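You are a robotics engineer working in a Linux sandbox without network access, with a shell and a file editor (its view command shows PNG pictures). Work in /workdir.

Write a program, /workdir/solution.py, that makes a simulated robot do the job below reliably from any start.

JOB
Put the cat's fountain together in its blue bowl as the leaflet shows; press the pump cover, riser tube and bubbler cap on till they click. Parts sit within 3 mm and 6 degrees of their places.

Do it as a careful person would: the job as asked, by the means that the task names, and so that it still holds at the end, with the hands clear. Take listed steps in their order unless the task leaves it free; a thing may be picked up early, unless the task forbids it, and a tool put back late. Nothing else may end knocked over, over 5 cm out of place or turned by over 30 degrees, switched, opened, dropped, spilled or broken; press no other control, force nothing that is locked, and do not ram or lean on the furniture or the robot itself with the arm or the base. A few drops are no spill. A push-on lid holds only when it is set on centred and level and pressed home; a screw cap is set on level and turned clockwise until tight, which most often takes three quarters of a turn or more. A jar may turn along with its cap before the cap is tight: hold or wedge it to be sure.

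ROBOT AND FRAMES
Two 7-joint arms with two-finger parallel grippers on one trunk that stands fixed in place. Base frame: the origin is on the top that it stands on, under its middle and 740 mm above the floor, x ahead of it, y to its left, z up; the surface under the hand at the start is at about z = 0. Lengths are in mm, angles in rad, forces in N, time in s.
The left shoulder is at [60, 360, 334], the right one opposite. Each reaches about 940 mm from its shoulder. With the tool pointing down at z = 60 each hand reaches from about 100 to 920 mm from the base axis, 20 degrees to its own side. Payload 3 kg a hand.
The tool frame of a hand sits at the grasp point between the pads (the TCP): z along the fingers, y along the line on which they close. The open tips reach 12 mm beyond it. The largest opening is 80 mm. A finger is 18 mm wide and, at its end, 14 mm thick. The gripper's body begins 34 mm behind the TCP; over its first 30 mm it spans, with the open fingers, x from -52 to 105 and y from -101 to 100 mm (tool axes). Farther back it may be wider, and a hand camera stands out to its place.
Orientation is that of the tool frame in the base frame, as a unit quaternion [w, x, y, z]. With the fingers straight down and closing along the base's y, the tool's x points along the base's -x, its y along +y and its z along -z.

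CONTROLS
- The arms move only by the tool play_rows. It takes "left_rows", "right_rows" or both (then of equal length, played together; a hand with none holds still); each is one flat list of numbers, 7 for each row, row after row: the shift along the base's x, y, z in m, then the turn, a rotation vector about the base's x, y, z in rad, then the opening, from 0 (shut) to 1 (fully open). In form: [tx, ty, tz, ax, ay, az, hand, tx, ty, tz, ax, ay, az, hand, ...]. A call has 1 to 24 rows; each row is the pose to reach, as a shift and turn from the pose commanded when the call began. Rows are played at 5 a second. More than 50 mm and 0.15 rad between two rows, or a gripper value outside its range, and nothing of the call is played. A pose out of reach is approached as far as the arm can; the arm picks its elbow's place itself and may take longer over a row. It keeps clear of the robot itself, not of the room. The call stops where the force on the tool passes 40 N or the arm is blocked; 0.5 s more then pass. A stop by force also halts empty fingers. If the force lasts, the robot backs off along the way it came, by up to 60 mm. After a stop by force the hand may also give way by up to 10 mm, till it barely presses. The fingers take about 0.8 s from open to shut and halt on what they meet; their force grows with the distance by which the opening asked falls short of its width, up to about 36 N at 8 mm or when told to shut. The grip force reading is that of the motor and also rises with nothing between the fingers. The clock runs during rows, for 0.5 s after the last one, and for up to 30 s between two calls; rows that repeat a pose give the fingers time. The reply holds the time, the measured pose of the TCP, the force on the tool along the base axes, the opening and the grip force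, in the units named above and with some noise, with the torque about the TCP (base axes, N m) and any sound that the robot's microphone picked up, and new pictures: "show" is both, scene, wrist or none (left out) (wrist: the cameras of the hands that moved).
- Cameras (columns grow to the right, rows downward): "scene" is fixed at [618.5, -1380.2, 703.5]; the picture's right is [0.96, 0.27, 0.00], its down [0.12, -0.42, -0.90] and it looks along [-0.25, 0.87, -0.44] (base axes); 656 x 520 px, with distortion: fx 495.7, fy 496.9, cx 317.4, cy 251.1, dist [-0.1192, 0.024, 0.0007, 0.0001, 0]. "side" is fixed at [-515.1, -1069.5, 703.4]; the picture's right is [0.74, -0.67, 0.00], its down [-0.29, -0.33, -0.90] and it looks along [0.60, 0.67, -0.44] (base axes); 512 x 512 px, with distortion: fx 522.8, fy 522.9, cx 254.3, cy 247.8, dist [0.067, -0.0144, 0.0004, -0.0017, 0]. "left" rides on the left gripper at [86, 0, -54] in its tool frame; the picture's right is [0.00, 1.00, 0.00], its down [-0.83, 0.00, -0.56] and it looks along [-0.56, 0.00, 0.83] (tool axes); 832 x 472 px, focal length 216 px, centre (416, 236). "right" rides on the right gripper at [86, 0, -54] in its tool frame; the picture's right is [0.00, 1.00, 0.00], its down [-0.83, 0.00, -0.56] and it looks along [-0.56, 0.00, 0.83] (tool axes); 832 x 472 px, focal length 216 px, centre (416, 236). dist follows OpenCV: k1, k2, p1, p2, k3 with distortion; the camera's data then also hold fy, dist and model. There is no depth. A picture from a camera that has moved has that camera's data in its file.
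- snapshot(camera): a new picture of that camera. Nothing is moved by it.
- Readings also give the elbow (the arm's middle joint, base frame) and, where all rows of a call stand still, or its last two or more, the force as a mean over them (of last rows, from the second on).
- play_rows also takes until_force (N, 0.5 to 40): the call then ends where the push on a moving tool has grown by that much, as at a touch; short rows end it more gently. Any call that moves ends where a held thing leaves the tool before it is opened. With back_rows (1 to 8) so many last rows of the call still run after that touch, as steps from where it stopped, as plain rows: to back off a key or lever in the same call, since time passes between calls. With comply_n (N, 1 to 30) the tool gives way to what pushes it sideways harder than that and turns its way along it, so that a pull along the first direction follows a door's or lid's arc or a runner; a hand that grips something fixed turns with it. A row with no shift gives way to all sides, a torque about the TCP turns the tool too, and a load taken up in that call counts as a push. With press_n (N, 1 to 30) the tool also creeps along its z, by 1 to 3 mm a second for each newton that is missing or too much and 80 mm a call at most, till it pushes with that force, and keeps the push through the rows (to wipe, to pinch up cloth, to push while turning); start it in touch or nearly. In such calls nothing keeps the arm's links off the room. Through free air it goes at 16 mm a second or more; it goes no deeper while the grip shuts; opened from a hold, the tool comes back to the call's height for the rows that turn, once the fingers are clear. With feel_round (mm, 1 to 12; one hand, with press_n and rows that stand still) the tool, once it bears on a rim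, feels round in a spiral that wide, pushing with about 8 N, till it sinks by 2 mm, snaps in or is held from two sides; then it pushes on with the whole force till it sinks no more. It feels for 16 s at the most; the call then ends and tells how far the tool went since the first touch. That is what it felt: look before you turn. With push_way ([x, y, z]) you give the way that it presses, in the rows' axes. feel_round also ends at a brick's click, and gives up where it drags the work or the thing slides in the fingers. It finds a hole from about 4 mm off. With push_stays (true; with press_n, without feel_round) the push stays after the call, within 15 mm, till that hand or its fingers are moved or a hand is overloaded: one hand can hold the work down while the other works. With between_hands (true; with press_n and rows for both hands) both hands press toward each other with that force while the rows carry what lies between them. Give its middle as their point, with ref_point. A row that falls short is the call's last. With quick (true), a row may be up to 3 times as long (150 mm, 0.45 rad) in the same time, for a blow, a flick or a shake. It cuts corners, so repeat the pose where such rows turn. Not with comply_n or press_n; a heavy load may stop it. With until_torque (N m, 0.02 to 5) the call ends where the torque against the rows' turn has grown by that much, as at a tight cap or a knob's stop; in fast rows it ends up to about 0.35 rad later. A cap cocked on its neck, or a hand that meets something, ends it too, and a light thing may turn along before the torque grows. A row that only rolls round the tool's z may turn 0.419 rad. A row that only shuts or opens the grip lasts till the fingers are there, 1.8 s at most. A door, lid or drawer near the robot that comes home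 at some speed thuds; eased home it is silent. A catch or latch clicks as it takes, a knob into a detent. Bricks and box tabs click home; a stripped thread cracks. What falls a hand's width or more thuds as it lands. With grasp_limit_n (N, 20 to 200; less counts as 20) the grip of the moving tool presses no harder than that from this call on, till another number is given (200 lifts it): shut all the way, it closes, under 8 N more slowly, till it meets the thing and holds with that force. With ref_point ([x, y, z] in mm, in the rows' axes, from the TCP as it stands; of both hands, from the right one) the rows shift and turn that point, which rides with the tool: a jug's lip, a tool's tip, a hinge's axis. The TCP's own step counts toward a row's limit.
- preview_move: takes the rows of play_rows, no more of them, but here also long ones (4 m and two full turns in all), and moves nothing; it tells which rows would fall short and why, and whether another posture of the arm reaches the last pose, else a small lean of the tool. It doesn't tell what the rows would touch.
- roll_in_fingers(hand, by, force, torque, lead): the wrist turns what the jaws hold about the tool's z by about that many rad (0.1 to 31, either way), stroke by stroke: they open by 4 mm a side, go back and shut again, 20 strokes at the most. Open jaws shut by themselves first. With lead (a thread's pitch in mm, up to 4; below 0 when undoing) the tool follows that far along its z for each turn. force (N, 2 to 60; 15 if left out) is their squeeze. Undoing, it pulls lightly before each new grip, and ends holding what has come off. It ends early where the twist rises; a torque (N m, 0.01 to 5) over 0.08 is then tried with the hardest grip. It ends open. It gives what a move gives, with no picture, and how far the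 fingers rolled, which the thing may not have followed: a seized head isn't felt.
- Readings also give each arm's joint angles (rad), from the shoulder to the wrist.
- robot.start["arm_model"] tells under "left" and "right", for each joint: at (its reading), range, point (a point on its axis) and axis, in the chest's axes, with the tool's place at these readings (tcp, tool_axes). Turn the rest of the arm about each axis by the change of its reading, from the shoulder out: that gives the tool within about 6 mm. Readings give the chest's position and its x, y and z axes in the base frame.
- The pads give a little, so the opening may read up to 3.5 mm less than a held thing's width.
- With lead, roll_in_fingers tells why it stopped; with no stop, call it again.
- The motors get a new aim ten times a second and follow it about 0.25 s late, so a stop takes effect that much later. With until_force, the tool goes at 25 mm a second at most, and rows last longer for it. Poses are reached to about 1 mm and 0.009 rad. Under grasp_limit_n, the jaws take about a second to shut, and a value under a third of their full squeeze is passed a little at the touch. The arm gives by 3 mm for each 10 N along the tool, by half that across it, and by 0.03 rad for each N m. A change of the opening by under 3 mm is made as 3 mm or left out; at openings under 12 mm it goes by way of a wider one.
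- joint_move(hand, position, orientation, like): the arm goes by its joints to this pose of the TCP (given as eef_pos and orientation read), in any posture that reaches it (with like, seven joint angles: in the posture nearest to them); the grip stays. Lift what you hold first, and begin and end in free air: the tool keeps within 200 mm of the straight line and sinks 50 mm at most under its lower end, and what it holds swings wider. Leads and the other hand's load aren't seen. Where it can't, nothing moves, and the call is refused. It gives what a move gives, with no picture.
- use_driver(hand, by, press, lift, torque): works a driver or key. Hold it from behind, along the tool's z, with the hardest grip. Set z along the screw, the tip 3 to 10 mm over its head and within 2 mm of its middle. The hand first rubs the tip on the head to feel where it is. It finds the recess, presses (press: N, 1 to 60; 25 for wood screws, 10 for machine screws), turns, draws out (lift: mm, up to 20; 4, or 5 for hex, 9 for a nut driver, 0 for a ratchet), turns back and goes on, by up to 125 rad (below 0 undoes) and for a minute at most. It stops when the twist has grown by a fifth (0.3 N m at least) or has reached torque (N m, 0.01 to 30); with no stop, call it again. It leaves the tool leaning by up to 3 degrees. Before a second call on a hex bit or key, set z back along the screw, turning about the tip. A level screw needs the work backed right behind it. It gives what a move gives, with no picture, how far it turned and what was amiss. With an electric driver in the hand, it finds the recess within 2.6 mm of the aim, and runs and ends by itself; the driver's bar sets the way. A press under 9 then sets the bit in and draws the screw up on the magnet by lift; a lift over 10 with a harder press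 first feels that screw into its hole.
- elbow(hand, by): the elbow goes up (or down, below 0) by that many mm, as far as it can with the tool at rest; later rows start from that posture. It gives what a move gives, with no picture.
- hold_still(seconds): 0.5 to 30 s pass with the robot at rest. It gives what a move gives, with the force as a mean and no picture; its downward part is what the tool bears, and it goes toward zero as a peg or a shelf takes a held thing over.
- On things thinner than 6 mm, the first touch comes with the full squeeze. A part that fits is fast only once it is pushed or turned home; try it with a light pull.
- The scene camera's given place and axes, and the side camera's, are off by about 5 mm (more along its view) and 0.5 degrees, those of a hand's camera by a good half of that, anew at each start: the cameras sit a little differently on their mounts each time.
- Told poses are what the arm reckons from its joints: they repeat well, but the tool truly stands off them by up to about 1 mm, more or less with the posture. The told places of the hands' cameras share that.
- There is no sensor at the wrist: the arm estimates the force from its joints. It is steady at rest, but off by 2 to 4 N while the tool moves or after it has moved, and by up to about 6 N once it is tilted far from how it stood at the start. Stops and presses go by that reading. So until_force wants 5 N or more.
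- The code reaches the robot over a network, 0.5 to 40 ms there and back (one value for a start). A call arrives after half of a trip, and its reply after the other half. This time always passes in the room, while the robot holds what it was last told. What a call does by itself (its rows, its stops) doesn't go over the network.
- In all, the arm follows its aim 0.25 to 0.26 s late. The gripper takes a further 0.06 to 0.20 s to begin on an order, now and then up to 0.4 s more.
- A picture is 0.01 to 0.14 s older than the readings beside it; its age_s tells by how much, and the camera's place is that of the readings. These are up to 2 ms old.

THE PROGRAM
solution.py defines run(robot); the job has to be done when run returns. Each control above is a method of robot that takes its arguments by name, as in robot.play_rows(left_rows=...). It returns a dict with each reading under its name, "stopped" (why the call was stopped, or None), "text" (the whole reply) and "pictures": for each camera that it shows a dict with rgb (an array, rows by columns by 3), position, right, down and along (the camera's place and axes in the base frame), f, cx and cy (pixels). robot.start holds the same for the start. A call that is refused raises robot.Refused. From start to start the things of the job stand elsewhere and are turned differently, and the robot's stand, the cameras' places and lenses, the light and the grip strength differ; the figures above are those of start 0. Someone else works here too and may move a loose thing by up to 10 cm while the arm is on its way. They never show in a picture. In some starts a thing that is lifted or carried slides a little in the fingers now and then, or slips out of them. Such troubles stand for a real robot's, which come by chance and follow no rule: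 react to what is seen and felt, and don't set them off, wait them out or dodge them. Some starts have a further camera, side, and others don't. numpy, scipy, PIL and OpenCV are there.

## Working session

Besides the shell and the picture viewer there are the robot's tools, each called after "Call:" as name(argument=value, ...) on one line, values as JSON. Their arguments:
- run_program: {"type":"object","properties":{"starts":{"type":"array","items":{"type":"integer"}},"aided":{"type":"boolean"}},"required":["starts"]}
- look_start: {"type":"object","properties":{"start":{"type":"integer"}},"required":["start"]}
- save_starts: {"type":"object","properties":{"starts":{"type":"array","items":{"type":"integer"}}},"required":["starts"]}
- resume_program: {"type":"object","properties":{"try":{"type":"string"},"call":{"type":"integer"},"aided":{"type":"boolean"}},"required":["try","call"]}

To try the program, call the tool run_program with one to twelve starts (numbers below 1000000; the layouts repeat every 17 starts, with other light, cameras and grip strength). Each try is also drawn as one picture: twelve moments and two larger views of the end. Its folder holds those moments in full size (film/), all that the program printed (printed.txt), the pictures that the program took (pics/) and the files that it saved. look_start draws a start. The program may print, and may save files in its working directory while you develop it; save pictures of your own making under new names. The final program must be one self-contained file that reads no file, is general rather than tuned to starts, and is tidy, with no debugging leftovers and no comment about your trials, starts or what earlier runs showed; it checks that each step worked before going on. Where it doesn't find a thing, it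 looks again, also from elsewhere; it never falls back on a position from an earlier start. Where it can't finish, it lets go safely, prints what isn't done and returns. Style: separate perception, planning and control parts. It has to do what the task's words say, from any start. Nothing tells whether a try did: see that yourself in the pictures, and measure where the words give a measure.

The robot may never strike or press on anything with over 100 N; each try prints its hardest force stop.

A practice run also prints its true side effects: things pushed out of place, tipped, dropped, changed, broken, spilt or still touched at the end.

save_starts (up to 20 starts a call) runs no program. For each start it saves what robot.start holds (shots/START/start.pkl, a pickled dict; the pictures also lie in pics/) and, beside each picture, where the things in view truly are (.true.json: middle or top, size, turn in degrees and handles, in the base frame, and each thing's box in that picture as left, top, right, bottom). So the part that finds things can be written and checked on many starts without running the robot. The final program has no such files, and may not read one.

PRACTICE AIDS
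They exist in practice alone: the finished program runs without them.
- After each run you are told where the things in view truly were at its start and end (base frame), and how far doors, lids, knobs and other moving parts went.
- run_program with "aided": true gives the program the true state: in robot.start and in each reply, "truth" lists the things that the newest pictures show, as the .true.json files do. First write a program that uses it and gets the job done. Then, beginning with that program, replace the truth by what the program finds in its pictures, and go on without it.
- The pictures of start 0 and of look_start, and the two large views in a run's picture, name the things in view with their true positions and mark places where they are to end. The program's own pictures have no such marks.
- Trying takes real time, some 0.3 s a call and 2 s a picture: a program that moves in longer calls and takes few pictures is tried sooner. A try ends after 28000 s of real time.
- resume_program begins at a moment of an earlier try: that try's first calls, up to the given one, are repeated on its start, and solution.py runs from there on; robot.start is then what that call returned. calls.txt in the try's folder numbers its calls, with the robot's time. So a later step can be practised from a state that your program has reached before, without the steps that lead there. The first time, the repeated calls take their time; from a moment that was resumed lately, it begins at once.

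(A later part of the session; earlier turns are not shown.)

```bash
cd /workdir && cat src/d1_plan.py
```

```text
# ======================================================================================
# Planning
# ======================================================================================

class Kinematics:
    """Closed-form kinematics of one arm; its posture is left free by sampling the last joint."""
    UPPER_ARM = np.array([82.5, 0.0, 316.0])
    FOREARM = np.array([-82.5, 0.0, 384.0])
    WRIST_TO_TCP = np.array([-88.0, 0.0, 207.0])

    def __init__(self, model, chest):
        self.shoulder = np.add(model["point"][0], chest)
        self.low, self.high = np.array(model["range"]).T
        self.signs = np.ones(7)
        self.signs[::2] = np.sign(model["axis"][0][2])

    def links(self, joints):
        """Axes and origin of the seven links, for an array of postures."""
        angles = np.asarray(joints, float) * self.signs
        axes = [turn_about(2, angles[..., 0])]
        for k in range(1, 7):
            axes.append(axes[-1] @ turn_about(1 if k % 2 else 2, angles[..., k]))
        elbow = self.shoulder + axes[2] @ self.UPPER_ARM
        wrist = elbow + axes[3] @ self.FOREARM
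        shoulder = np.broadcast_to(self.shoulder, elbow.shape)
        tcp = wrist + axes[5] @ self.WRIST_TO_TCP
        return list(zip(axes, [shoulder, shoulder, elbow, elbow, wrist, wrist, tcp]))

    def tool(self, joints):
        axes, at = self.links(joints)[-1]
        return Pose(at, axes)

    def room_in_joints(self, joints):
        return np.minimum(joints - self.low, self.high - joints).min(axis=-1)

    def postures(self, pose, samples=160):
        """Postures within the joint ranges that bring the tool to a pose."""
        q7 = np.linspace(self.low[6], self.high[6], samples) * self.signs[6]
        wrist_axes = pose.axes @ turn_about(2, -q7)
        to_shoulder = self.shoulder - pose.at + wrist_axes @ self.WRIST_TO_TCP
        seen = np.einsum("nji,nj->ni", wrist_axes, to_shoulder)
        upper, fore = np.linalg.norm(self.UPPER_ARM), np.linalg.norm(self.FOREARM)
        kink = np.arctan2(*self.UPPER_ARM[::2]) - np.arctan2(*self.FOREARM[::2])
        found = []
        with np.errstate(invalid="ignore"):
            q4 = kink + np.arccos(((seen ** 2).sum(1) - upper ** 2 - fore ** 2) / (2 * upper * fore))
            wanted = -(turn_about(1, -q4) @ self.UPPER_ARM + self.FOREARM)
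            spread = np.arccos(wanted[:, 2] / np.hypot(seen[:, 0], seen[:, 2]))
            for wrist_side in (1, -1):
                q6 = np.arctan2(-seen[:, 0], seen[:, 2]) + wrist_side * spread
                q6 = (q6 + np.pi / 2) % (2 * np.pi) - np.pi / 2
                bent = np.einsum("nij,nj->ni", turn_about(1, q6), seen)
                q5 = np.angle(np.exp(1j * (np.arctan2(wanted[:, 1], wanted[:, 0])
                                           - np.arctan2(bent[:, 1], bent[:, 0]))))
                arm = wrist_axes @ turn_about(1, -q6) @ turn_about(2, -q5) @ turn_about(1, -q4)
                for side in (1, -1):
                    q1 = np.arctan2(side * arm[:, 1, 2], side * arm[:, 0, 2])
                    q2 = side * np.arccos(arm[:, 2, 2])
                    q3 = np.arctan2(side * arm[:, 2, 1], -side * arm[:, 2, 0])
                    found.append(np.c_[q1, q2, q3, q4, q5, q6, q7] * self.signs)
        found = np.vstack(found)
        return found[self.room_in_joints(found) > 0]


PALM_EDGES = np.vstack([np.linspace((x, -102, -36), (x, 102, -36), 48) for x in (-19, 19)])
HAND_POINTS = np.vstack([
    box_edges((-19, -102, -115), (19, 102, -36), 14),
    PALM_EDGES,
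    *(np.linspace((x, 0, -36), (x, 0, -115), 18) for x in (-19, 19)),
    box_edges((-53, -16, -85), (-28, 16, -46), 7),
    box_edges((-13, -13, -13), (13, 13, 13), 7) @ turn_about(1, 0.593) + (93, 0, -66),
    np.linspace((30, 0, -90), (78, 0, -66), 12),
])
FINGER_POINTS = np.vstack([box_edges(low, high, 8) for low, high in FINGER_BOXES])

# Balls that cover the arm: link, centre in the link's frame, radius.
ARM_BALLS = np.array([
    (0, 0, 0, -160, 62), (0, 0, -10, -110, 62), (0, 0, -45, -60, 60), (0, 0, -72, 0, 64),
    (1, 0, 72, 0, 64), (1, 0, 45, 60, 60), (1, 0, 10, 110, 60), (1, 0, 0, 170, 60),
    (2, -82, 0, -100, 56), (2, -55, 30, -50, 56), (2, 0, 55, 0, 58),
    (3, 0, -55, 0, 58), (3, -55, -30, 55, 56), (3, -82, 0, 100, 56),
    (4, 0, 0, -230, 57), (4, 0, 30, -190, 46), (4, 0, 75, -130, 36), (4, 0, 85, -70, 38),
    (4, 0, 80, 0, 54), (4, 0, 35, 0, 54),
    (5, 0, -5, 0, 54), (5, -45, 0, 0, 54), (5, -88, 0, -30, 52), (5, -88, 0, 20, 50),
    (6, 0, 0, -140, 50), (6, 0, -70, -132, 28)], float)


def hand_points(opening):
    """Points on the gripper, in the tool frame."""
    finger = FINGER_POINTS + (0, opening / 2, 0)
    return np.vstack([HAND_POINTS, finger, finger * (1, -1, 1)])


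def arm_balls(kinematics, joints):
    """The centres of the balls, for an array of postures."""
    return np.concatenate([ARM_BALLS[ARM_BALLS[:, 0] == link, 1:4] @ axes.swapaxes(-1, -2) + at[..., None, :]
                           for link, (axes, at) in enumerate(kinematics.links(joints))], axis=-2)


def gap_between(centres, radii, other_centres, other_radii):
    """For each posture, the smallest gap between two sets of balls."""
    spans = np.linalg.norm(centres[:, :, None] - other_centres[..., None, :, :], axis=-1)
    return (spans - other_radii - np.reshape(radii, (-1, 1))).min(axis=(1, 2))


def solid(x, y, radius, top, bottom=-100.0):
    """An upright cylinder, as a row of the obstacle table."""
    return x, y, -1000.0, radius, bottom, top


def gap_to_rings(points, rings):
    """Distance from each point to the nearest upright ring (x, y, inner, outer, bottom, top)."""
    xs, ys, zs = np.ascontiguousarray(np.moveaxis(points, -1, 0), np.float32)
    nearest = np.full(xs.shape, np.inf, np.float32)
    for x, y, inner, outer, bottom, top in np.asarray(rings, np.float32):
        out = np.sqrt((xs - x) ** 2 + (ys - y) ** 2)
        across, upward = np.maximum(inner - out, out - outer), np.maximum(bottom - zs, zs - top)
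        outside = np.sqrt(np.maximum(across, 0) ** 2 + np.maximum(upward, 0) ** 2)
        nearest = np.minimum(nearest, outside + np.minimum(np.maximum(across, upward), 0))
    return nearest


WIDE_GAP, NARROW_GAP = 25.0, 12.0


@dataclass
class Surroundings:
    """What an arm must keep clear of, and the shape that it has meanwhile."""
    rings: list
    leaflet_x: float
    other_arm: np.ndarray
    hand: np.ndarray
    travel_gap: float = WIDE_GAP
    floor: float = 0.0


class Planner:
    """Postures and collision-free ways for one arm."""
    FINGER_MARGIN = 1.9
    LEAFLET_HEIGHT = 270.0
    LEAFLET_NORMAL = np.array([-0.87, 0.0, 0.49])
    MAST = [solid(0, 0, 60, 130), solid(-40, 0, 50, 400), solid(-100, 0, 50, 950)]

    def __init__(self, kinematics):
        self.kinematics = kinematics
        x, y, _ = kinematics.shoulder
        self.foot_centre = np.array([x + 5.5, y + 6.2, 0])
        self.foot = [solid(*self.foot_centre[:2], 96.5, 161, 32), solid(x, y, 80, 40), solid(x - 60, y, 100, 100)]
        self.random = np.random.default_rng(0)
        self.refused = []

    def _gap_to_room(self, points, around):
        leaflet = np.maximum((points - (around.leaflet_x, 0, 0)) @ self.LEAFLET_NORMAL,
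                             points[..., 2] - self.LEAFLET_HEIGHT)
        return np.minimum(gap_to_rings(points, around.rings + self.MAST), leaflet)

    def hand_gaps(self, poses, around):
        """For each tool pose, the hand's gap to the room and to the arm's foot.

        The palm is too long to sink into any ring, so for it they count as filled.
        """
        points, palms = (np.stack([pose.to_outer(part) for pose in poses]) for part in (around.hand, PALM_EDGES))
        filled = [solid(x, y, outer, top) for x, y, _, outer, _, top in around.rings] + self.MAST
        room = np.hstack([self._gap_to_room(points, around), points[..., 2] - around.floor, gap_to_rings(palms, filled)])
        foot = gap_to_rings(points, self.foot) - self.FINGER_MARGIN * (around.hand[:, 2] > -30)
        return room.min(1), foot.min(1)

    @staticmethod
    def _shoulder_gaps(balls):
        """For each posture, the gap that the wrist leaves to the shoulder, beyond what the robot insists on."""
        link, radii = ARM_BALLS[:, 0], ARM_BALLS[:, 4] + np.where(ARM_BALLS[:, 0] == 4, 20, 10)
        return gap_between(balls[:, link >= 4], radii[link >= 4], balls[:, link <= 1], ARM_BALLS[link <= 1, 4])

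    def arm_gaps(self, joints, around):
        """For each posture, the gaps of the links to all else, and of the hand to the upper arm."""
        balls, radii = arm_balls(self.kinematics, joints), ARM_BALLS[:, 4]
        outer, root = ARM_BALLS[:, 0] >= 2, ARM_BALLS[:, 0] <= 1
        axes, at = self.kinematics.links(joints)[-1]
        hand = around.hand[::4] @ axes.transpose(0, 2, 1) + at[:, None]
        return np.column_stack([
            (self._gap_to_room(balls[:, outer], around) - radii[outer]).min(1),
            (balls[:, outer, 2] - around.floor - radii[outer]).min(1),
            (gap_to_rings(balls[:, outer], self.foot) - radii[outer]).min(1),
            self._shoulder_gaps(balls),
            gap_between(hand, 10, balls[:, root], radii[root]),
            gap_between(balls[:, outer], radii[outer], around.other_arm, 110.0),
            *(200 * (np.abs(joints - refused)[:, 1:6].max(1) - 0.15) for refused in self.refused)])

    def gaps(self, joints, around):
        """For each posture, the gaps of the hand and of the links, each kind in its own column."""
        axes, at = self.kinematics.links(joints)[-1]
        points = around.hand @ axes.transpose(0, 2, 1) + at[:, None]
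        return np.column_stack([self._gap_to_room(points, around).min(1), points[..., 2].min(1) - around.floor,
                                gap_to_rings(points, self.foot).min(1), self.arm_gaps(joints, around)])

    def posture_for(self, poses, around, near):
        """The best posture at the first pose from which the arm can follow the others.

        Returns its merit and its joints, or None.
        """
        chain = [self.kinematics.postures(poses[0])]
        steady = np.ones(len(chain[0]), bool)
        for pose in poses[1:]:
            options = self.kinematics.postures(pose)
            if not len(options) or not len(chain[0]):
                return None
            change = np.linalg.norm(chain[-1][:, None] - options, axis=-1)
            steady &= change.min(1) < 0.8
            chain.append(options[change.argmin(1)])
        chain = np.stack(chain, 1)[steady]
        room = self.kinematics.room_in_joints(chain).min(1)
        merit = (100 * np.minimum(room, 0.25) - 10 * np.abs(chain[:, 0, 1])
                 - np.linalg.norm((chain[:, 0] - near) * (4, 4, 4, 4, 5, 4, 1), axis=1))
        free = self._shoulder_gaps(arm_balls(self.kinematics, chain.reshape(-1, 7))).reshape(chain.shape[:2]) > 0
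        best = [k for k in np.argsort(-merit) if room[k] > 0.02 and free[k].all()][:60:2]
        if not best:
            return None
        gaps = self.arm_gaps(chain[best].reshape(-1, 7), around).reshape(len(best), -1).min(1)
        merit = np.where(gaps > 0, merit[best] + 0.7 * np.minimum(gaps, 30), -np.inf)
        k = merit.argmax()
        return (merit[k], chain[best[k], 0]) if gaps[k] > 0 else None

    def best_path(self, paths, around, near, least_gap=1.5):
        """Among several paths of the tool, the best that is clear: (its index, the first posture)."""
        if not paths:
            return None
        found = []
        last_room, last_foot = self.hand_gaps([path[-1] for path in paths], around)
        for index, path in enumerate(paths):
            if last_room[index] < least_gap or last_foot[index] < 0.5:
                continue
            room, foot = (gaps.min() for gaps in self.hand_gaps(path, around))
            choice = room >= least_gap and foot >= 0.5 and self.posture_for(path[:-1:4] + path[-1:], around, near)
            if choice:
                found.append((choice[0] + 1.5 * min(room, 15) + min(foot, 10), index, choice[1]))
        return next(((index, joints) for _, index, joints in sorted(found, reverse=True)[:3]
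                     if self._within_reach(joints, around, near)), None)

    def _within_reach(self, joints, around, near):
        """A posture close to something may lie in a pocket into which no way leads."""
        return (self.arm_gaps(joints[None], around)[0, 0] > NARROW_GAP
                or self.route(near, joints, replace(around, travel_gap=NARROW_GAP)))

    def route(self, start, goal, around, level=False):
        """Postures to pass on a clear way between two postures, or None.

        Near an end that is tight, the way may be as tight.  With level, the tool keeps its lean
        and stays low, so that what it holds remains upright.
        """
        nodes = np.array([start, goal])
        ends = [self.kinematics.tool(joints) for joints in nodes]
        end_gaps = self.gaps(nodes, around)
        tight_ends = np.minimum(end_gaps, np.maximum(end_gaps.min(1, keepdims=True), 5))
        ceiling = max(pose.at[2] for pose in ends) + 80

        def clear(way):
            axes, at = self.kinematics.links(way)[-1]
            if level and (at[:, 2].max() > ceiling or (axes[:, 2] @ ends[0].axes[2]).min() < 0.9):
                return False
            leeway = 40 * np.abs(way[:, None] - nodes[:2]).max(-1, keepdims=True) + tight_ends - 2
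            return (self.gaps(way, around) >= np.minimum(leeway.min(1), around.travel_gap)).all()

        verdicts = {}
        for _ in range(5):
            way = self._shortest_way(nodes, clear, verdicts)
            if way:
                return way
            more = [self._level_posture(start, goal, *ends) if level else self._any_posture(start, goal)
                    for _ in range(40)]
            nodes = np.vstack([nodes, *(joints for joints in more if joints is not None and clear(joints[None]))])
        return None

    def _any_posture(self, start, goal):
        joints = start + self.random.random() * (goal - start)
        joints += self.random.normal(size=7) * self.random.uniform(0.1, 0.7)
        return np.clip(joints, self.kinematics.low + 0.08, self.kinematics.high - 0.08)

    def _level_posture(self, start, goal, first, last):
        share = np.clip(self.random.uniform(-0.2, 1.2), 0, 1)
        between = start + share * (goal - start)
        at = first.at + share * (last.at - first.at)
        at[:2] += self.random.normal(size=2) * self.random.uniform(0, 70)
        at[2] = self.random.uniform(at[2], max(first.at[2], last.at[2]) + 45)
        turn = heading_of(self.kinematics.tool(between).axes) - heading_of(first.axes) + 0.3 * self.random.normal()
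        options = self.kinematics.postures(Pose(at, turn_about(2, turn) @ first.axes), 60)
        options = options[self.kinematics.room_in_joints(options) > 0.04]
        return options[np.linalg.norm(options - between, axis=1).argmin()] if len(options) else None

    def _shortest_way(self, nodes, clear, verdicts):
        """The shortest clear way from the first node to the second; steps are checked only as needed."""
        tools = self.kinematics.links(nodes)[-1][1]
        lengths = (0.3 + np.linalg.norm((nodes[:, None] - nodes) * (1, 1, 1, 1, 1, 1, 0.3), axis=-1) ** 1.3
                   + np.linalg.norm(tools[:, None] - tools, axis=-1) / 200)
        for _ in range(200):
            for step in (step for step, good in verdicts.items() if not good):
                lengths[step] = lengths[step[::-1]] = np.inf
            before, way = dijkstra(lengths, indices=1, return_predecessors=True)[1], [0]
            if before[0] < 0:
                return None
            while way[-1] != 1:
                way.append(before[way[-1]])
            for step in zip(way, way[1:]):
                if step not in verdicts:
                    a, b = nodes[list(step)]
                    verdicts[step] = all(clear(np.linspace(a, b, count))
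                                         for count in (5, int(np.abs(a - b).max() / 0.03) + 2))
                if not verdicts[step]:
                    break
            else:
                return list(nodes[way[1:]])
        return None
```

```bash
cd /workdir && cat src/d2_handling.py src/e_control.py
```

```text
def rings_of(thing):
    """Upright rings and cylinders that cover a thing."""
    kind, (x, y, z) = thing.kind, thing.pose.at
    if kind is BOWL:
        return [(x, y, 86.8, 92, -100, 60), (x, y, 77.8, 92, -100, 36), solid(x, y, 80, 6), solid(x, y, 19.5, 12)]
    if thing.tilt < 0.2:
        return [solid(x, y, radius, z + top) for radius, top in kind.bulk]
    radius, length = kind.shape.radius, kind.shape.height
    stations = thing.pose.to_outer(np.linspace(0, length, int(length / radius) + 2)[:, None] * UP)
    return [solid(x, y, radius, z + radius * np.sin(thing.tilt)) for x, y, z in stations]


@dataclass
class Table:
    """What stands where: the bowl with what is fitted in it, and the loose things."""
    leaflet_x: float = 500.0
    fitted: list = field(default_factory=list)
    loose: list = field(default_factory=list)
    unexplained: np.ndarray = field(default_factory=lambda: np.zeros((0, 3)))

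    def things(self, without=None):
        return [thing for thing in self.fitted + self.loose if thing is not without]

    def find(self, kind):
        return next((thing for thing in self.things() if thing.kind is kind), None)

    def is_bare(self, place, radius):
        return np.count_nonzero(apart(self.unexplained, place) < radius) < 4 + radius / 6

    def in_bowl(self, place):
        return apart(place, self.find(BOWL).middle) < BOWL.shape.radius

    def update(self, thing, seen):
        for things in (self.fitted, self.loose):
            things[:] = [seen if other is thing else other for other in things]

    def move_bowl(self, place):
        """Note a new place of the bowl; what is fitted in it goes along."""
        shift = (place - self.find(BOWL).pose.at) * (1, 1, 0)
        self.fitted = [thing.shifted(shift) for thing in self.fitted]

    def seat_of(self, part):
        """Where a part belongs; the holder's wells go to the left and right, as in the leaflet."""
        guide, bowl = self.find(part.guide).pose, self.find(BOWL).pose
        places = [bowl.at + side * guide.axes @ WELL_AT.at for side in (1, -1)] if part is CARTRIDGE else [guide.at]
        place = next(place for place in places
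                     if not any(other.kind is part and apart(place, other.middle) < 20 for other in self.fitted))
        return upright((*place[:2], part.seat), np.pi / 2)


@dataclass
class Station:
    """Where a part is taken or set down.

    way lists shifts from the frame, along which the hand comes in; joints is its posture at the first of them.
    """
    frame: Pose
    way: list
    joints: np.ndarray


@dataclass
class Transfer:
    """One grip on a part, from one station to another."""
    grip: Pose
    take: Station
    put: Station


class Handling:
    """Chooses viewpoints, grips and stations."""
    TURNS = np.radians(np.arange(0, 360, 15))
    SIDE_HOLDS = [(0.65, 2), (0.65, 6), (0.35, 6), (0.65, 9), (0.1, 9), (0.65, 11), (0.65, 12.5)]
    HIGHEST_THING = RISER.shape.height

    def __init__(self, planner, table, other_arm):
        self.planner, self.table, self.other_arm = planner, table, other_arm

    def around(self, opening, without=None, held=None):
        """The surroundings of the open hand, or of the hand with a thing that is given in the tool frame."""
        hand = hand_points(opening)
        if held:
            skin = np.vstack([circle(radius, z, 16) for radius, top in held.kind.bulk for z in (0, top)])
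            hand = np.vstack([hand, held.pose.to_outer(skin)])
        rings = [ring for thing in self.table.things(without) for ring in rings_of(thing)]
        return Surroundings(rings, self.table.leaflet_x, self.other_arm, hand)

    def aloft(self):
        """The surroundings of an open hand that keeps above whatever may stand on the table."""
        return replace(self.around(FULL_OPENING), floor=self.HIGHEST_THING, travel_gap=NARROW_GAP)

    def posture(self, poses, near):
        """The best posture for any of these poses above the table, or None."""
        best = self.planner.best_path([[pose] for pose in poses], self.aloft(), near)

    def shows(self, tool, target, thing):
        """Whether nothing but a thing itself stands between the camera and a point of it."""
        rings = self.around(FULL_OPENING, thing).rings + self.planner.foot[1:]
        ray = np.linspace(tool.to_outer(CAMERA_AT), target, 40)
        return gap_to_rings(ray[np.linalg.norm(ray - target, axis=1) > 24], rings).min() > 6

    @staticmethod
    def aimed_at(target, distance, headings, leans):
        """Poses of the tool in which the camera looks at a point from a distance."""
        turns = [tool_axes(heading, np.radians(lean)) for heading in headings for lean in leans]
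        return [Pose(target - axes @ (CAMERA_AT + distance * CAMERA_ALONG), axes) for axes in turns]

    def viewpoint(self, thing, near, earlier=()):
        """A posture for a close and new view of a thing, or None; if possible a free view, and a slanting one."""
        poses = self.aimed_at(thing.middle, 155 + thing.kind.size, self.TURNS, (-54, -44, -34, -24, -14, 0))
        poses = [pose for pose in poses
                 if all(np.linalg.norm(pose.to_outer(CAMERA_AT) - view.camera.at) > 90 for view in earlier)]
        free = [pose for pose in poses if self.shows(pose, thing.middle, thing)]
        slanting = [pose for pose in free if pose.axes[2] @ CAMERA_ALONG > -0.95]
        postures = (self.posture(choice, near) for choice in (slanting, free, poses))
        return next((joints for joints in postures if joints is not None), None)

    def _station(self, choices, grip, around, near, least_gap=1.5):
        """The best among several (frame, way) choices, or None."""
        paths = []
        for frame, way in choices:
            corners = [frame.shifted(step).carrying(grip) for step in (*way, 0 * UP)]
            paths.append(corners[:1] + [pose for a, b in zip(corners, corners[1:]) for pose in a.line_to(b, 7)])
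        best = self.planner.best_path(paths, around, near, least_gap)
        return best and Station(*choices[best[0]], best[1])

    def above(self, part, place):
        """The rise that takes the fingers off a part at a place, and the part off what it is sunk in or threaded on."""
        tops = [other.pose.at[2] + other.kind.shape.height for other in self.table.fitted
                if apart(other.middle, place) < (BOWL.shape.radius if other.kind is BOWL else 20)]
        return max(max(tops, default=0) + 9 - place[2], part.rise) * UP

    def _take(self, thing, pose, turns, grip, near):
        """The hand arrives where the camera sees the part."""
        part, above = thing.kind, self.above(thing.kind, pose.at)
        frames = [pose.carrying(upright((0, 0, 0), turn)) for turn in turns]
        choices = [(frame, [above, 12 * UP]) for frame in frames if self.table.in_bowl(pose.at)
                   or self.shows(frame.shifted(above).carrying(grip), pose.to_outer(part.tips * UP), thing)]
        return self._station(choices, grip, self.around(part.opening, thing), near)

    def _put(self, thing, seat, turns, grip, near):
        """A wide part arrives to one side of its seat, so that the camera can see past it."""
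        part, above = thing.kind, self.above(thing.kind, seat.at)
        frames = [seat.carrying(upright((0, 0, 0), turn)) for turn in turns]
        if part.wide:
            choices = [(frame, [above + side * frame.axes[:, 1], above]) for frame in frames for side in (110, -110)]
        else:
            choices = [(frame, [above]) for frame in frames]
        return self._station(choices, grip, self.around(part.width + 8, thing), near)

    def is_clear(self, thing, frame, grip):
        """Whether the open hand has room to grip a thing in this frame."""
        poses = [frame.shifted(z * UP).carrying(grip) for z in (0, thing.kind.rise)]
        room, foot = self.planner.hand_gaps(poses, self.around(thing.kind.opening, thing))
        return room.min() > 1 and foot.min() > 0.5

    def palm_is_clear(self, tool):
        """Whether the gripper's body touches nothing at a pose."""
        return self.planner.hand_gaps([tool], replace(self.around(FULL_OPENING), hand=HAND_POINTS))[0].min() > 1

    def fitting(self, thing, near):
        """A transfer of an upright part to its seat, or None."""
        part, seat = thing.kind, self.table.seat_of(thing.kind)
        inward = self.table.find(BOWL).pose.at - seat.at
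        for grip in map(part.grip, part.leans):
            turns = list(np.arctan2(inward[1], inward[0]) - yaw_of(seat) + np.radians([0, 10, -10, 20, -20])
                         if part is CARTRIDGE else self.TURNS)
            while put := self._put(thing, seat, turns, grip, near):
                turn = yaw_of(put.frame) - yaw_of(seat)
                if take := self._take(thing, thing.pose, [turn, turn + np.pi] if part is HOLDER else self.TURNS,
                                      grip, put.joints):
                    return Transfer(grip, take, put)
                turns = [other for other in turns if part is HOLDER and np.cos(other - turn) < 0.999]
        return None

    def _handy_spots(self, thing, near):
        """Free spots on the table, the nearest first, from which a part can be taken with its own grip."""
        part = thing.kind
        rings = self.around(FULL_OPENING, thing).rings + self.planner.foot[1:]
        for reach in (25, 45, 70, 100, 130, 160, 200, 240, 280):
            for spot in thing.middle * (1, 1, 0) + circle(reach, 0, 16):
                if (gap_to_rings(spot[None] + 3 * UP, rings) > part.size + 15
                        and self.table.is_bare(spot, part.size + 15)
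                        and all(self._take(thing, upright(spot + shift), self.TURNS, part.grip(part.leans[0]), near)
                                for shift in (0, *circle(8, 0, 4)))):
                    yield spot

    def _stand(self, thing, grip, near):
        """A station at which a part that is held with this grip can be stood on the table, or None."""
        around = self.around(thing.kind.opening, thing)
        stations = (self._station([(upright(spot, turn), [50 * UP]) for turn in self.TURNS], grip, around, near)
                    for spot in islice(self._handy_spots(thing, near), 20))
        return next(filter(None, stations), None)

    def _slight_take(self, thing, near):
        """A grip and a station for lifting a part out of a tight place, or None.

        The way out draws back as it rises, which unfolds the arm.
        """
        part, around = thing.kind, self.around(thing.kind.opening, thing)
        inward = thing.pose.to_inner(self.planner.foot_centre)
        frames = [thing.pose.carrying(upright((0, 0, 0), np.arctan2(inward[1], inward[0]) + turn)) for turn in self.TURNS]
        slight = [part.slight_grip(lean, reach) for reach in (14, 10, 6.5) for lean in (-45, -55, -35, -62, 20)]
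        for grip in (part.grip(0), *slight):
            backs = [-unit(frame.carrying(grip).axes[:, 2] * (1, 1, 0)) for frame in frames]
            choices = [(frame, [65 * UP + 20 * back, 25 * UP + 4 * back]) for frame, back in zip(frames, backs)]
            if station := self._station(choices, grip, around, near, least_gap=3.0):
                return grip, station
        return None

    def staging(self, thing, near):
        """A transfer to a handy spot for a part that cannot be taken as it must be held, or None."""
        if thing.fallen:
            return self._righting(thing, near)
        if not (found := self._slight_take(thing, near)):
            return None
        grip, take = found
        put = self._stand(thing, grip, take.joints)
        return put and Transfer(grip, take, put)

    def _tippings(self, thing, pose, near, tip=True):
        """Ways to take a fallen part at a pose: a grip, a station, and the tilt at which to set it down.

        With tip, the wrist stands a lying part up, or lays an upturned one on its side, and gravity may do the rest.
        """
        part, lying, around = thing.kind, Thing(thing.kind, pose), self.around(thing.kind.opening, thing)
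        headings = self.TURNS if np.sin(lying.tilt) < 0.2 else [np.arctan2(*pose.axes[1::-1, 2])]
        tilts = np.pi / 2 + np.arange(0, 0.35, 0.1) if lying.tilt > 2 else np.arange(0, 0.38 * part.tipping_angle, 0.1)
        leans = sorted(np.radians(np.arange(-60, 46, 5)), key=abs)
        spins = [0.0] if len(headings) > 1 else [0.0, 0.17, -0.17, 0.33, -0.33]
        way = [(75 if self.table.in_bowl(pose.at) else 50) * UP]
        for spin, tilt, hold, lean, side in product(spins, tilts if tip else [lying.tilt], self.SIDE_HOLDS, leans, (1, -1)):
            grip = part.side_grip(lean + side * lying.tilt, *hold)
            landing = part.resting(0 * UP, 0.0, side * tilt).carrying(grip)
            if landing.axes[2, 2] > -0.5 or landing.to_outer(around.hand)[:, 2].min() < 2.5:
                continue
            frames = [part.centred(lying.middle, heading + np.pi * (side < 0), side * lying.tilt)
                      .carrying(upright(0 * UP, spin)) for heading in headings]
            if station := self._station([(frame, way) for frame in frames], grip, around, near):
                yield grip, station, side * tilt

    def _righting(self, thing, near):
        """A transfer that stands a fallen part up, or else leaves it lying better for that; or None."""
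        part, around = thing.kind, self.around(thing.kind.opening, thing)
        for tip in (True, False):
            ways = list(islice(self._tippings(thing, thing.pose, near, tip), 3))
            spots = islice(self._handy_spots(thing, near), 0, 24 if ways else 0, 2)
            for spot, (grip, take, tilt) in ((spot, way) for spot in spots for way in ways):
                choices = [(part.resting(spot, turn, tilt), [50 * UP]) for turn in self.TURNS]
                while put := self._station(choices, grip, around, take.joints):
                    if abs(tilt) < 0.5 or any(self._tippings(thing, put.frame, put.joints)):
                        return Transfer(grip, take, put)
                    choices = [choice for choice in choices if choice[0] is not put.frame]
        return None

    def sliding(self, shift, near):
        """A station at which the hand, holding the bowl's rim, has slid it by a shift; or None.

        It holds the bowl at the front or else at the back if it can, so that the bowl does not swing round.
        """
        bowl = self.table.find(BOWL)
        rings = [ring for thing in self.table.loose for ring in rings_of(thing)] + self.planner.foot[1:]
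        track = np.linspace(bowl.pose.at, bowl.pose.at + shift, 8) + 2 * UP
        gaps = np.minimum(gap_to_rings(track, rings), self.table.leaflet_x - track[:, 0]) - BOWL.shape.radius
        if gaps.min() < min(gaps[0] - 1, 6) or not self.table.is_bare(track[-1], BOWL.shape.radius):
            return None
        ahead, around = np.arctan2(shift[1], shift[0]) - np.pi / 2, self.around(RIM_OPENING, bowl)
        stations = (self._station([(upright(track[-1] * (1, 1, 0), ahead + turn), [30 * UP - shift, -shift])
                                   for turn in turns], RIM_GRIP, around, near, least_gap=3.0)
                    for turns in (self.TURNS[[0, 1, -1]], self.TURNS[[11, 12, 13]], self.TURNS))
        return next(filter(None, stations), None)

    def making_room(self, thing, near):
        """The least shift of the bowl after which a part beside it can be lifted out, or None."""
        bowl = self.table.find(BOWL).pose.at
        if self.table.in_bowl(thing.middle):
            return None
        for distance in (45, 70, 95):
            shifts = sorted(circle(distance, 0, 24), key=lambda shift: -apart(bowl + shift, thing.middle))[:10]
            free = (shift for shift in shifts if self.sliding(shift, near))
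            for shift in islice(free, 2):
                table = replace(self.table)
                table.move_bowl(bowl + shift)
                after = Handling(self.planner, table, self.other_arm)
                if (any(after._tippings(thing, thing.pose, near, tip=False)) if thing.fallen
                        else after._slight_take(thing, near)):
                    return shift
        return None


# ======================================================================================
# Control
# ======================================================================================

LIGHT_GRIP, FIRM_GRIP = 20, 40


class Blocked(Exception):
    """The robot will not go to a posture."""

    def __init__(self, joints):
        super().__init__()
        self.joints = joints


def clicked(reply):
    return bool(re.search(r"heard:.*(snap|click)", reply["text"]))


class Arm:
    """Moves one arm and keeps its latest readings."""
    MOST_ROWS = 24

    def __init__(self, robot, side, readings):
        self.robot, self.side, self.readings = robot, side, readings
        self.kinematics = Kinematics(robot.start["arm_model"][side], robot.start["chest position"])
        self.opening = self.width

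    def _reading(self, name):
        return np.array(self.readings[f"{self.side}_{name}"], float)

    @property
    def joints(self):
        return self._reading("joint angles")

    @property
    def width(self):
        return float(self._reading("grip_width"))

    @property
    def squeeze(self):
        return float(self._reading("gripper_force"))

    @property
    def balls(self):
        return arm_balls(self.kinematics, self.joints)

    @property
    def pose(self):
        turn = Rotation.from_quat(np.roll(self._reading("orientation"), -1))
        return Pose(self._reading("eef_pos"), turn.as_matrix())

    def _rows(self, poses):
        here, grip = self.pose, float(np.clip(self.opening / FULL_OPENING, 0, 1))
        rows = [np.r_[shift / 1000, turn, grip] for shift, turn in map(here.step_to, poses)]
        return {f"{self.side}_rows": np.concatenate(rows).tolist()}

    def _note(self, reply):
        self.readings.update(reply)
        return reply

    def rest(self, seconds):
        self._note(self.robot.hold_still(seconds=seconds))

    def grips(self):
        """Whether the fingers press on something; a soft thing may give way for a moment, so they feel again."""
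        for _ in range(3):
            if self.squeeze > 0.35:
                break
            self.rest(0.5)
        return self.width > 2 and self.squeeze > 0.35

    def _false_alarm(self, reply):
        """Whether a move was stopped for a lost load that is still in the fingers."""
        return "held thing left" in (reply["stopped"] or "") and self.grips()

    def play(self, poses, **options):
        """Lead the tool through poses, one row each."""
        return self._note(self.robot.play_rows(**self._rows(poses), **options))

    def follow(self, corners, spacing=15.0, **options):
        """Lead the tool straight from one pose to the next, until something stops it."""
        poses = [pose for a, b in zip([self.pose, *corners], corners) for pose in a.line_to(b, spacing)]
        while True:
            rows, poses = poses[:self.MOST_ROWS], poses[self.MOST_ROWS:]
            reply = self.play(rows, **options)
            if self._false_alarm(reply):
                poses = rows[np.argmin([np.linalg.norm(row.at - self.pose.at) for row in rows]):][1:] + poses
            elif reply["stopped"]:
                return reply
            if not poses:
                return reply

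    def press_till_click(self):
        """Push down ever harder; whether a click was heard."""
        return any(clicked(self.play([self.pose] * 8, press_n=force, push_way=[0, 0, -1])) for force in (17, 23, 30))

    def move_joints(self, joints):
        """Go straight in joint space, in pieces short enough to keep the way known and to be accepted."""
        start = self.joints
        goals = list(np.linspace(joints, start, int(np.abs(joints - start)[:6].max() / 1.0) + 1, endpoint=False))
        while goals:
            pose = self.kinematics.tool(goals[-1])
            turn = np.roll(Rotation.from_matrix(pose.axes).as_quat(), 1)
            try:
                reply = self._note(self.robot.joint_move(
                    hand=self.side, position=pose.at.tolist(), orientation=turn.tolist(), like=goals[-1].tolist()))
            except self.robot.Refused as refusal:
                if np.abs(goals[-1] - start).max() < 0.15:
                    raise Blocked(goals[-1]) from refusal
                goals.append((goals[-1] + start) / 2)
                continue
            if self._false_alarm(reply):
                continue
            if reply["stopped"]:
                raise Trouble(f"the {self.side} arm was stopped on its way: {reply['stopped']}")
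            start = goals.pop()

    def set_opening(self, opening, **options):
        self.opening = opening
        return self.play([self.pose], **options)

    def grasp(self, force):
        self.set_opening(0, grasp_limit_n=force)

    def grasp_softly(self, opening):
        """Close on a soft thing only so far; whether it comes to lie quietly in the fingers."""
        self.set_opening(opening, grasp_limit_n=FIRM_GRIP)
        widths, steady = [], True
        for seconds in (2.0, 0.5, 0.5):
            self.rest(seconds)
            widths.append(self.width)
            steady &= 0.7 < self.squeeze < 2.7 + 0.4 * (opening - self.width)
        return steady and np.ptp(widths) < 0.6

    def snapshot(self):
        return self.robot.snapshot(camera=self.side)["pictures"][self.side]
```

```bash
cd /workdir && cat src/f_job.py
```

```text
# ======================================================================================
# The job
# ======================================================================================

class Job:
    """Ties perception, planning and control together."""
    ATTEMPTS = 7
    PARKING = Pose(np.array([400.0, 300.0, 250.0]), tool_axes(0.0))
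    FOLDED = np.array([0, 0, 0, 2.8, 2.7, -0.3, 0])
    LOOKOUTS = [(100, -300), (260, -360), (260, -60), (260, 240), (100, 280)]
    MORE_LOOKOUTS = [(20, 400), (380, 120), (200, 60), (380, -200), (170, -170), (20, -420)]
    NUDGES = [(0, 0), (0, 0), (1.3, 0), (-1.3, 0), (0, 1.3), (0, -1.3), (2.6, 0), (-2.6, 0)]

    def __init__(self, robot):
        readings = dict(robot.start)
        self.idle_arm, self.arm = Arm(robot, "left", readings), Arm(robot, "right", readings)
        self.planner, self.table = Planner(self.arm.kinematics), Table()
        self.handling = Handling(self.planner, self.table, self.idle_arm.balls)
        self.mount = Pose(np.zeros(3))
        self.survey = self.held = self.grip = self.origin = self.bowl_home = None
        self.at_bowl, self.first_views, self.clutter = self.FOLDED, [], self.table.unexplained

    @property
    def to_do(self):
        return STEPS[max(len(self.table.fitted) - 1, 0):]

    def run(self):
        try:
            self.persist(self.prepare, lambda: None)
            while self.to_do:
                self.persist(self.install, self.recover)
        except Trouble:
            print("Not done:", ", ".join(part.name for part in self.to_do))
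        else:
            print("The fountain is assembled.")
        self.withdraw()

    def persist(self, step, remedy):
        for attempt in range(self.ATTEMPTS):
            try:
                if attempt:
                    remedy()
                return step()
            except Trouble as trouble:
                print(f"{(self.to_do or [BOWL])[0].name}: {trouble}")
        raise Trouble

    # ---- getting about ----

    def travel(self, joints, around, arm=None, level=False):
        arm = arm or self.arm
        planner = self.planner if arm is self.arm else Planner(arm.kinematics)
        if joints is None:
            raise Trouble("no posture of the arm suits")
        for attempt in range(10):
            way = planner.route(arm.joints, joints, around, level and attempt < 5)
            try:
                for posture in way or ():
                    arm.move_joints(posture)
            except Blocked as blocked:
                planner.refused.append(blocked.joints)
                if np.abs(blocked.joints - joints).max() < 0.15:
                    break
                continue
            if way:
                return
        raise Trouble("the arm finds no way")

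    def rise(self, height):
        self.arm.follow([self.arm.pose.shifted(max(height - self.arm.pose.at[2], 10) * UP)], until_force=15)

    def carry(self, station):
        around = replace(self.handling.around(self.held.kind.width, held=self.held), travel_gap=NARROW_GAP)
        level = abs(self.arm.pose.axes[2] @ station.frame.carrying(self.grip).axes[2]) > 0.95
        self.travel(station.joints, around, level=level)
        self.check_grip()

    def park_idle_arm(self):
        around = replace(self.handling.aloft(), other_arm=self.arm.balls)
        choice = Planner(self.idle_arm.kinematics).posture_for([self.PARKING], around, self.idle_arm.joints)
        self.travel(choice and choice[1], around, self.idle_arm)
        self.handling.other_arm = self.idle_arm.balls

    def withdraw(self):
        try:
            self.free_hand()
            self.travel(self.lookout(self.LOOKOUTS[1]), self.handling.aloft())
        except Trouble as trouble:
            print("Could not withdraw:", trouble)

    # ---- looking ----

    def look(self):
        return View(self.arm.snapshot(), self.arm.pose, self.arm.width, self.mount)

    def look_from(self, joints):
        if self.arm.pose.at[2] < 75:
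            self.rise(90)
        self.travel(joints, self.handling.aloft())
        return self.look()

    def lookout(self, place):
        """A posture that has the camera straight above a place, which is given from the arm's foot."""
        headings = np.arctan2(place[1], place[0]) / 2 + np.radians([0, 20, -20, 40, -40])
        target = np.r_[self.arm.kinematics.shoulder[:2] + place, 0]
        return self.handling.posture(self.handling.aimed_at(target, 280, headings, [-34]), self.arm.joints)

    def look_round(self, lookouts, earlier=()):
        postures = (self.lookout(place) for place in lookouts)
        views = [*earlier, *(self.look_from(joints) for joints in postures if joints is not None)]
        self.survey = Survey(views, self.arm.kinematics.shoulder, self.table.leaflet_x if self.first_views else None)
        self.table.leaflet_x = self.survey.leaflet_x

    def examine(self, guess):
        """Look, from two sides if possible, how a part rests near a guess; None if it is not there."""
        views = []
        while len(views) < 2 and (joints := self.handling.viewpoint(guess, self.arm.joints, views)) is not None:
            views.append(self.look_from(joints))
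        seen = likeliest_rest(views, guess, self.table.things()) if views else None
        return seen.stood_at(0.0) if seen and seen.tilt < 0.12 and abs(seen.pose.at[2]) < 3 else seen

    def search(self, part):
        """Look closely wherever a part may have fallen."""
        known = self.table.things()
        places = [thing.pose.at for thing in self.survey.find([part], known)]
        places += self.survey.traces(part, known, self.first_views, self.clutter)[:4]
        if part is self.to_do[0]:
            places.insert(2, self.table.seat_of(part).at)
        for place in places:
            seen = self.examine(Thing(part, upright(place)))
            if seen and not any(seen.overlaps(other) for other in self.table.loose if not other.kind.wide):
                self.table.loose.insert(0, seen)
                return

    def take_stock(self, unsure=None):
        """Find the loose things; where some are missing, look closely, and from elsewhere too."""
        wanted = [STAND, *self.to_do]
        for lookouts in ((), self.MORE_LOOKOUTS):
            self.look_round(lookouts, self.survey.views)
            self.table.loose = self.survey.inventory(wanted, self.table.loose, self.table.fitted, unsure)
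            for part in lacking(self.to_do, self.table.loose):
                self.search(part)
            if not lacking(wanted, self.table.loose):
                break
        self.table.unexplained = self.survey.unexplained(self.table.things())

    def prepare(self):
        """Make room, find the bowl, calibrate the camera on it, and find the parts."""
        self.park_idle_arm()
        self.look_round(self.LOOKOUTS)
        if not (bowl := self.survey.find_bowl()):
            self.look_round(self.MORE_LOOKOUTS, self.survey.views)
            bowl = self.survey.find_bowl()
        if not bowl:
            raise Trouble("the bowl is not to be seen")
        place, views = bowl.pose.at, []
        inward = self.arm.kinematics.shoulder - place
        for turn, back in ((0, 0), (1.4, 0), (-1.4, 0), (0, 60)):
            pose = upright(place, np.arctan2(inward[1], inward[0]) + turn).carrying(
                Pose(np.array([-back, 0, 96]), tool_axes(0.0)))
            views.append(self.look_from(self.handling.posture([pose], self.arm.joints if views else self.FOLDED)))
        mount, bowl = calibrate(views, bowl)
        if bowl.support < SEEN:
            raise Trouble("the bowl is not where it was seen")
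        self.mount, self.table.fitted, self.at_bowl = mount, [bowl], self.arm.joints
        for view in self.survey.views:
            view.mount_at(mount)
        self.take_stock()
        self.first_views, self.clutter = self.survey.views, self.table.unexplained

    def confirm(self, thing, view):
        """Measure a loose thing from nearby."""
        seen = track(view, thing, self.table.things(thing), (7, 7, 0), STANDING, any_turn=True)
        if not borne_out(seen):
            self.table.loose.remove(thing)
            raise Trouble("it is not where it was seen")
        self.table.update(thing, seen)
        return seen

    def watch_bowl(self, view, hiding, span=6):
        """Measure the bowl, if enough of it shows; gives the height at which the table seems to be."""
        bowl = self.table.find(BOWL)
        others = self.table.things(bowl) + hiding
        if not measurable(view, bowl, others):
            return 0 * UP
        seen = track(view, bowl, others, (span, span, 0), LEVEL)
        if seen.support < GLIMPSED:
            raise Trouble("the bowl is not where it was seen")
        self.table.move_bowl(seen.pose.at)
        return seen.pose.at[2] * UP

    def watch_held(self, view):
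        """Measure how the held part sits in the fingers; gives it in the base frame."""
        part = self.held.kind
        shape = Squashed(part.shape, view.opening + 1.2) if part.soft else part.shape
        guess = Thing(replace(part, shape=shape), view.tool.carrying(self.held.pose))
        seen = track(view, guess, self.table.things(), (9, 9, 13))
        pose = seen.pose if seen.support > SEEN else guess.pose
        self.held = Thing(part, view.tool.inverse().carrying(pose))
        return Thing(part, pose)

    def aim(self):
        """Look at the held part, the bowl and the part's guide; gives the seat."""
        self.check_grip()
        part, view = self.held.kind, self.look()
        hiding = [self.watch_held(view)]
        lift = self.watch_bowl(view, hiding)
        guide = self.table.find(part.guide)
        others = self.table.things(guide) + hiding
        if part.guide not in (BOWL, HOLDER) and measurable(view, guide, others):
            seen = sight([view], guide.shifted(lift), (0, 0, 0), STANDING, others)
            if seen.support > 0.5:
                self.table.update(guide, seen.shifted((guide.pose.at - seen.pose.at) * UP))
        return self.table.seat_of(part).shifted(lift)

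    # ---- handling ----

    def holds(self):
        return self.held and self.arm.grips() and -9 < self.arm.width - self.held.kind.width < 7

    def check_grip(self):
        if not self.holds():
            raise Trouble("it slipped out of the fingers")

    def foot(self):
        return self.arm.pose.to_outer(self.held.pose.at)

    def tool_for(self, axes, foot, top=UP):
        """The pose of the tool, near the given axes, that has the part's foot at a place and its top up, or as given."""
        axes = Rotation.align_vectors(top, axes @ self.held.pose.axes[:, 2])[0].as_matrix() @ axes
        return Pose(foot - axes @ self.held.pose.at, axes)

    def approach(self, station, opening):
        self.arm.set_opening(opening)
        self.travel(station.joints, self.handling.around(opening))

    def come_down(self, corners):
        """Lead the open fingers from the first pose to the last, or back again if they are stopped."""
        self.arm.follow(corners[1:], 8.0, until_force=10)
        if np.linalg.norm(self.arm.pose.at - corners[-1].at) > 2.5:
            self.arm.follow(corners[-2::-1])
            raise Trouble("something is in the fingers' way")

    def cradle(self, thing, frame, grip):
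        """Grip a soft part lightly; if that grip is unsteady, try it with the wrist turned a little."""
        frames = (frame.carrying(upright(0 * UP, turn)) for turn in 2 * (0.2, -0.2, 0.1, -0.1, 0.3, -0.3))
        others = (other for other in frames if self.handling.is_clear(thing, other, grip))
        while not self.arm.grasp_softly(thing.kind.width - 6.5) and (other := next(others, None)):
            self.arm.set_opening(thing.kind.opening)
            self.arm.follow([other.carrying(grip)], until_force=10)

    def take(self, thing, station, grip):
        """Come down on a part, grip it and lift it."""
        part, tool = thing.kind, station.frame.carrying(grip)
        corners = [tool.shifted(step) for step in station.way]
        self.come_down([*corners, tool])
        if part.soft:
            self.cradle(thing, station.frame, grip)
        else:
            self.arm.grasp(FIRM_GRIP)
        spin = upright((0, 0, 0), yaw_of(station.frame.inverse().carrying(thing.pose)) if part.shape.period else 0)
        self.held, self.grip, self.origin = Thing(part, grip.inverse().carrying(spin)), grip, station
        if not self.holds():
            self.let_go(part.opening, corners[::-1])
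            raise Trouble("the fingers missed it")
        self.table.loose.remove(thing)
        self.arm.follow(corners[::-1], 10.0)
        self.check_grip()

    def let_go(self, opening, corners):
        """Open and draw back; gives the part as it was left."""
        left = replace(self.held, pose=self.arm.pose.carrying(self.held.pose))
        self.held = None
        self.arm.set_opening(opening)
        self.arm.follow(corners, 10.0)
        return left

    def set_down(self, station):
        """Put the held part down outside its seat."""
        part, frame = self.held.kind, station.frame
        self.carry(station)
        self.watch_held(self.look())
        tool = self.tool_for(frame.carrying(self.grip).axes, frame.at, frame.axes[:, 2])
        self.arm.follow([tool.shifted(10 * UP)], until_force=10)
        self.arm.follow([tool.shifted(-0.8 * UP)], 2.0, until_force=6)
        self.check_grip()
        left = self.let_go(part.opening, [tool.shifted(station.way[0])])
        self.table.loose.insert(0, left if left.fallen else left.stood_at(Thing(part, frame).spot[2]))

    def view_of(self, thing, earlier=()):
        """A close picture of a thing, from wherever the camera has a free view of it."""
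        return self.look_from(self.handling.viewpoint(thing, self.arm.joints, earlier))

    def slide_bowl(self, shift):
        """Hold the bowl by its rim and slide it along the table."""
        if not (station := self.handling.sliding(shift, self.arm.joints)):
            raise Trouble("there is no way to slide the bowl")
        self.approach(station, RIM_OPENING)
        self.watch_bowl(self.look(), [])
        place = self.table.find(BOWL).pose.at
        tool = upright(place, yaw_of(station.frame)).carrying(RIM_GRIP)
        self.come_down([tool.shifted(30 * UP), tool.shifted(18 * UP), tool])
        self.arm.grasp(LIGHT_GRIP)
        if 1 < self.arm.width < 9:
            self.arm.follow([tool.shifted(shift)], 6.0, until_force=15)
            self.table.move_bowl(place + self.arm.pose.at - tool.at)
        self.arm.set_opening(RIM_OPENING)
        self.arm.follow([self.arm.pose.shifted(30 * UP)])
        self.watch_bowl(self.look(), [], span=22)

    def return_bowl(self):
        """Slide the bowl back if it was slid aside, as soon as the way is free."""
        for _ in range(3):
            if self.bowl_home is None:
                return
            shift = self.bowl_home - self.table.find(BOWL).pose.at
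            if np.linalg.norm(shift) < 15:
                self.bowl_home = None
            elif self.handling.sliding(shift, self.arm.joints):
                self.slide_bowl(shift)

    def stage(self, thing):
        """Bring a part nearer to standing in a handy place, or else slide the bowl out of the way for that."""
        if thing.fallen:
            self.table.loose.remove(thing)
            if not (thing := self.examine(thing)):
                raise Trouble("it is not where it was seen")
            self.table.loose.insert(0, thing)
        else:
            thing = self.confirm(thing, self.view_of(thing))
        if transfer := self.handling.staging(thing, self.arm.joints):
            self.approach(transfer.take, thing.kind.opening)
            self.take(thing, transfer.take, transfer.grip)
            self.set_down(transfer.put)
        elif (shift := self.handling.making_room(thing, self.arm.joints)) is not None:
            if self.bowl_home is None:
                self.bowl_home = self.table.find(BOWL).pose.at
            self.slide_bowl(shift)
        else:
            raise Trouble("there is no way to grip it")

    def fetch(self, part):
        """Take a part as it must be held; gives the station at its seat."""
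        for _ in range(9):
            thing = next((thing for thing in self.table.loose if thing.kind is part), None)
            if not thing:
                raise Trouble("it is not to be seen")
            if thing.fallen or not (transfer := self.handling.fitting(thing, self.at_bowl)):
                self.stage(thing)
                continue
            self.approach(transfer.take, part.opening)
            seen = self.confirm(thing, self.look())
            shift = (seen.pose.at - thing.pose.at) * (1, 1, 0)
            station = replace(transfer.take, frame=transfer.take.frame.shifted(shift))
            if self.handling.is_clear(seen, station.frame, transfer.grip):
                self.take(seen, station, transfer.grip)
                return transfer.put
        raise Trouble("there is no room to grip it")

    def insert(self, station):
        """Lower the held part into its seat, with small changes of aim if it is blocked, and press it home."""
        part, axes = self.held.kind, station.frame.carrying(self.grip).axes
        seat = self.aim()
        entry = (part.entry - part.seat) * UP
        steps = [*station.way, entry + 8 * UP] if len(station.way) > 1 else [entry + 8 * UP]
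        self.arm.follow([self.tool_for(axes, seat.at + step) for step in steps], 10.0, until_force=10)
        for nudge in self.NUDGES:
            seat = self.aim().shifted(station.frame.axes[:, :2] @ nudge)
            if not self.handling.palm_is_clear(self.tool_for(axes, seat.at)):
                raise Trouble("it has shifted too far in the fingers")
            self.arm.follow([self.tool_for(axes, seat.at + entry + 3 * UP)])
            spacing = max(1.5, (entry[2] + 5) / 22)
            reply = self.arm.follow([self.tool_for(axes, seat.at - 1.5 * UP)], spacing, until_force=15)
            self.check_grip()
            if self.foot()[2] < seat.at[2] + 2.5 and (not part.clicks or clicked(reply) or self.arm.press_till_click()):
                return
            self.arm.follow([self.tool_for(axes, self.foot() * (1, 1, 0) + (part.entry + 8) * UP)], 6.0)
        raise Trouble("it does not go into its seat")

    def check_seated(self, left):
        """Look, from two sides if need be, whether a part that was let go sits in its place."""
        part = left.kind
        for look in (self.look, lambda: self.view_of(left)):
            view = look()
            seen = track(view, left, self.table.things())
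            off = seen.pose.at - self.watch_bowl(view, [seen]) - self.table.seat_of(part).at
            if borne_out(seen) and np.linalg.norm(off) < 2.7 and seen.tilt < np.radians(4.5):
                self.table.fitted.append(seen.stood_at(part.seat))
                return
        self.table.loose.insert(0, seen)
        raise Trouble("it does not sit in its place")

    def install(self):
        part = self.to_do[0]
        station = self.fetch(part)
        self.carry(station)
        self.at_bowl = self.arm.joints
        self.insert(station)
        self.check_seated(self.let_go(part.width + 8, [self.arm.pose.shifted(station.way[-1])]))
        self.return_bowl()

    # ---- after a mishap ----

    def free_hand(self):
        """Rise, and put back what the hand still holds."""
        if self.holds():
            self.rise(max(110, (self.arm.pose.at + self.handling.above(self.held.kind, self.foot()))[2]))
            self.set_down(self.origin)
        self.rise(110)
        self.held = None
        self.arm.set_opening(FULL_OPENING)

    def recover(self):
        self.free_hand()
        self.look_round(self.LOOKOUTS)
        bowl, *contents = self.table.fitted
        seen = self.survey.check(bowl, contents)
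        if seen.support < SEEN:
            seen = max(seen, self.survey.check(bowl, contents, 110.0), key=lambda fit: fit.support)
            self.table.move_bowl(seen.pose.at)
        self.take_stock(next((part for part in self.to_do[:1] if not part.wide), None))


def run(robot):
    Job(robot).run()
```

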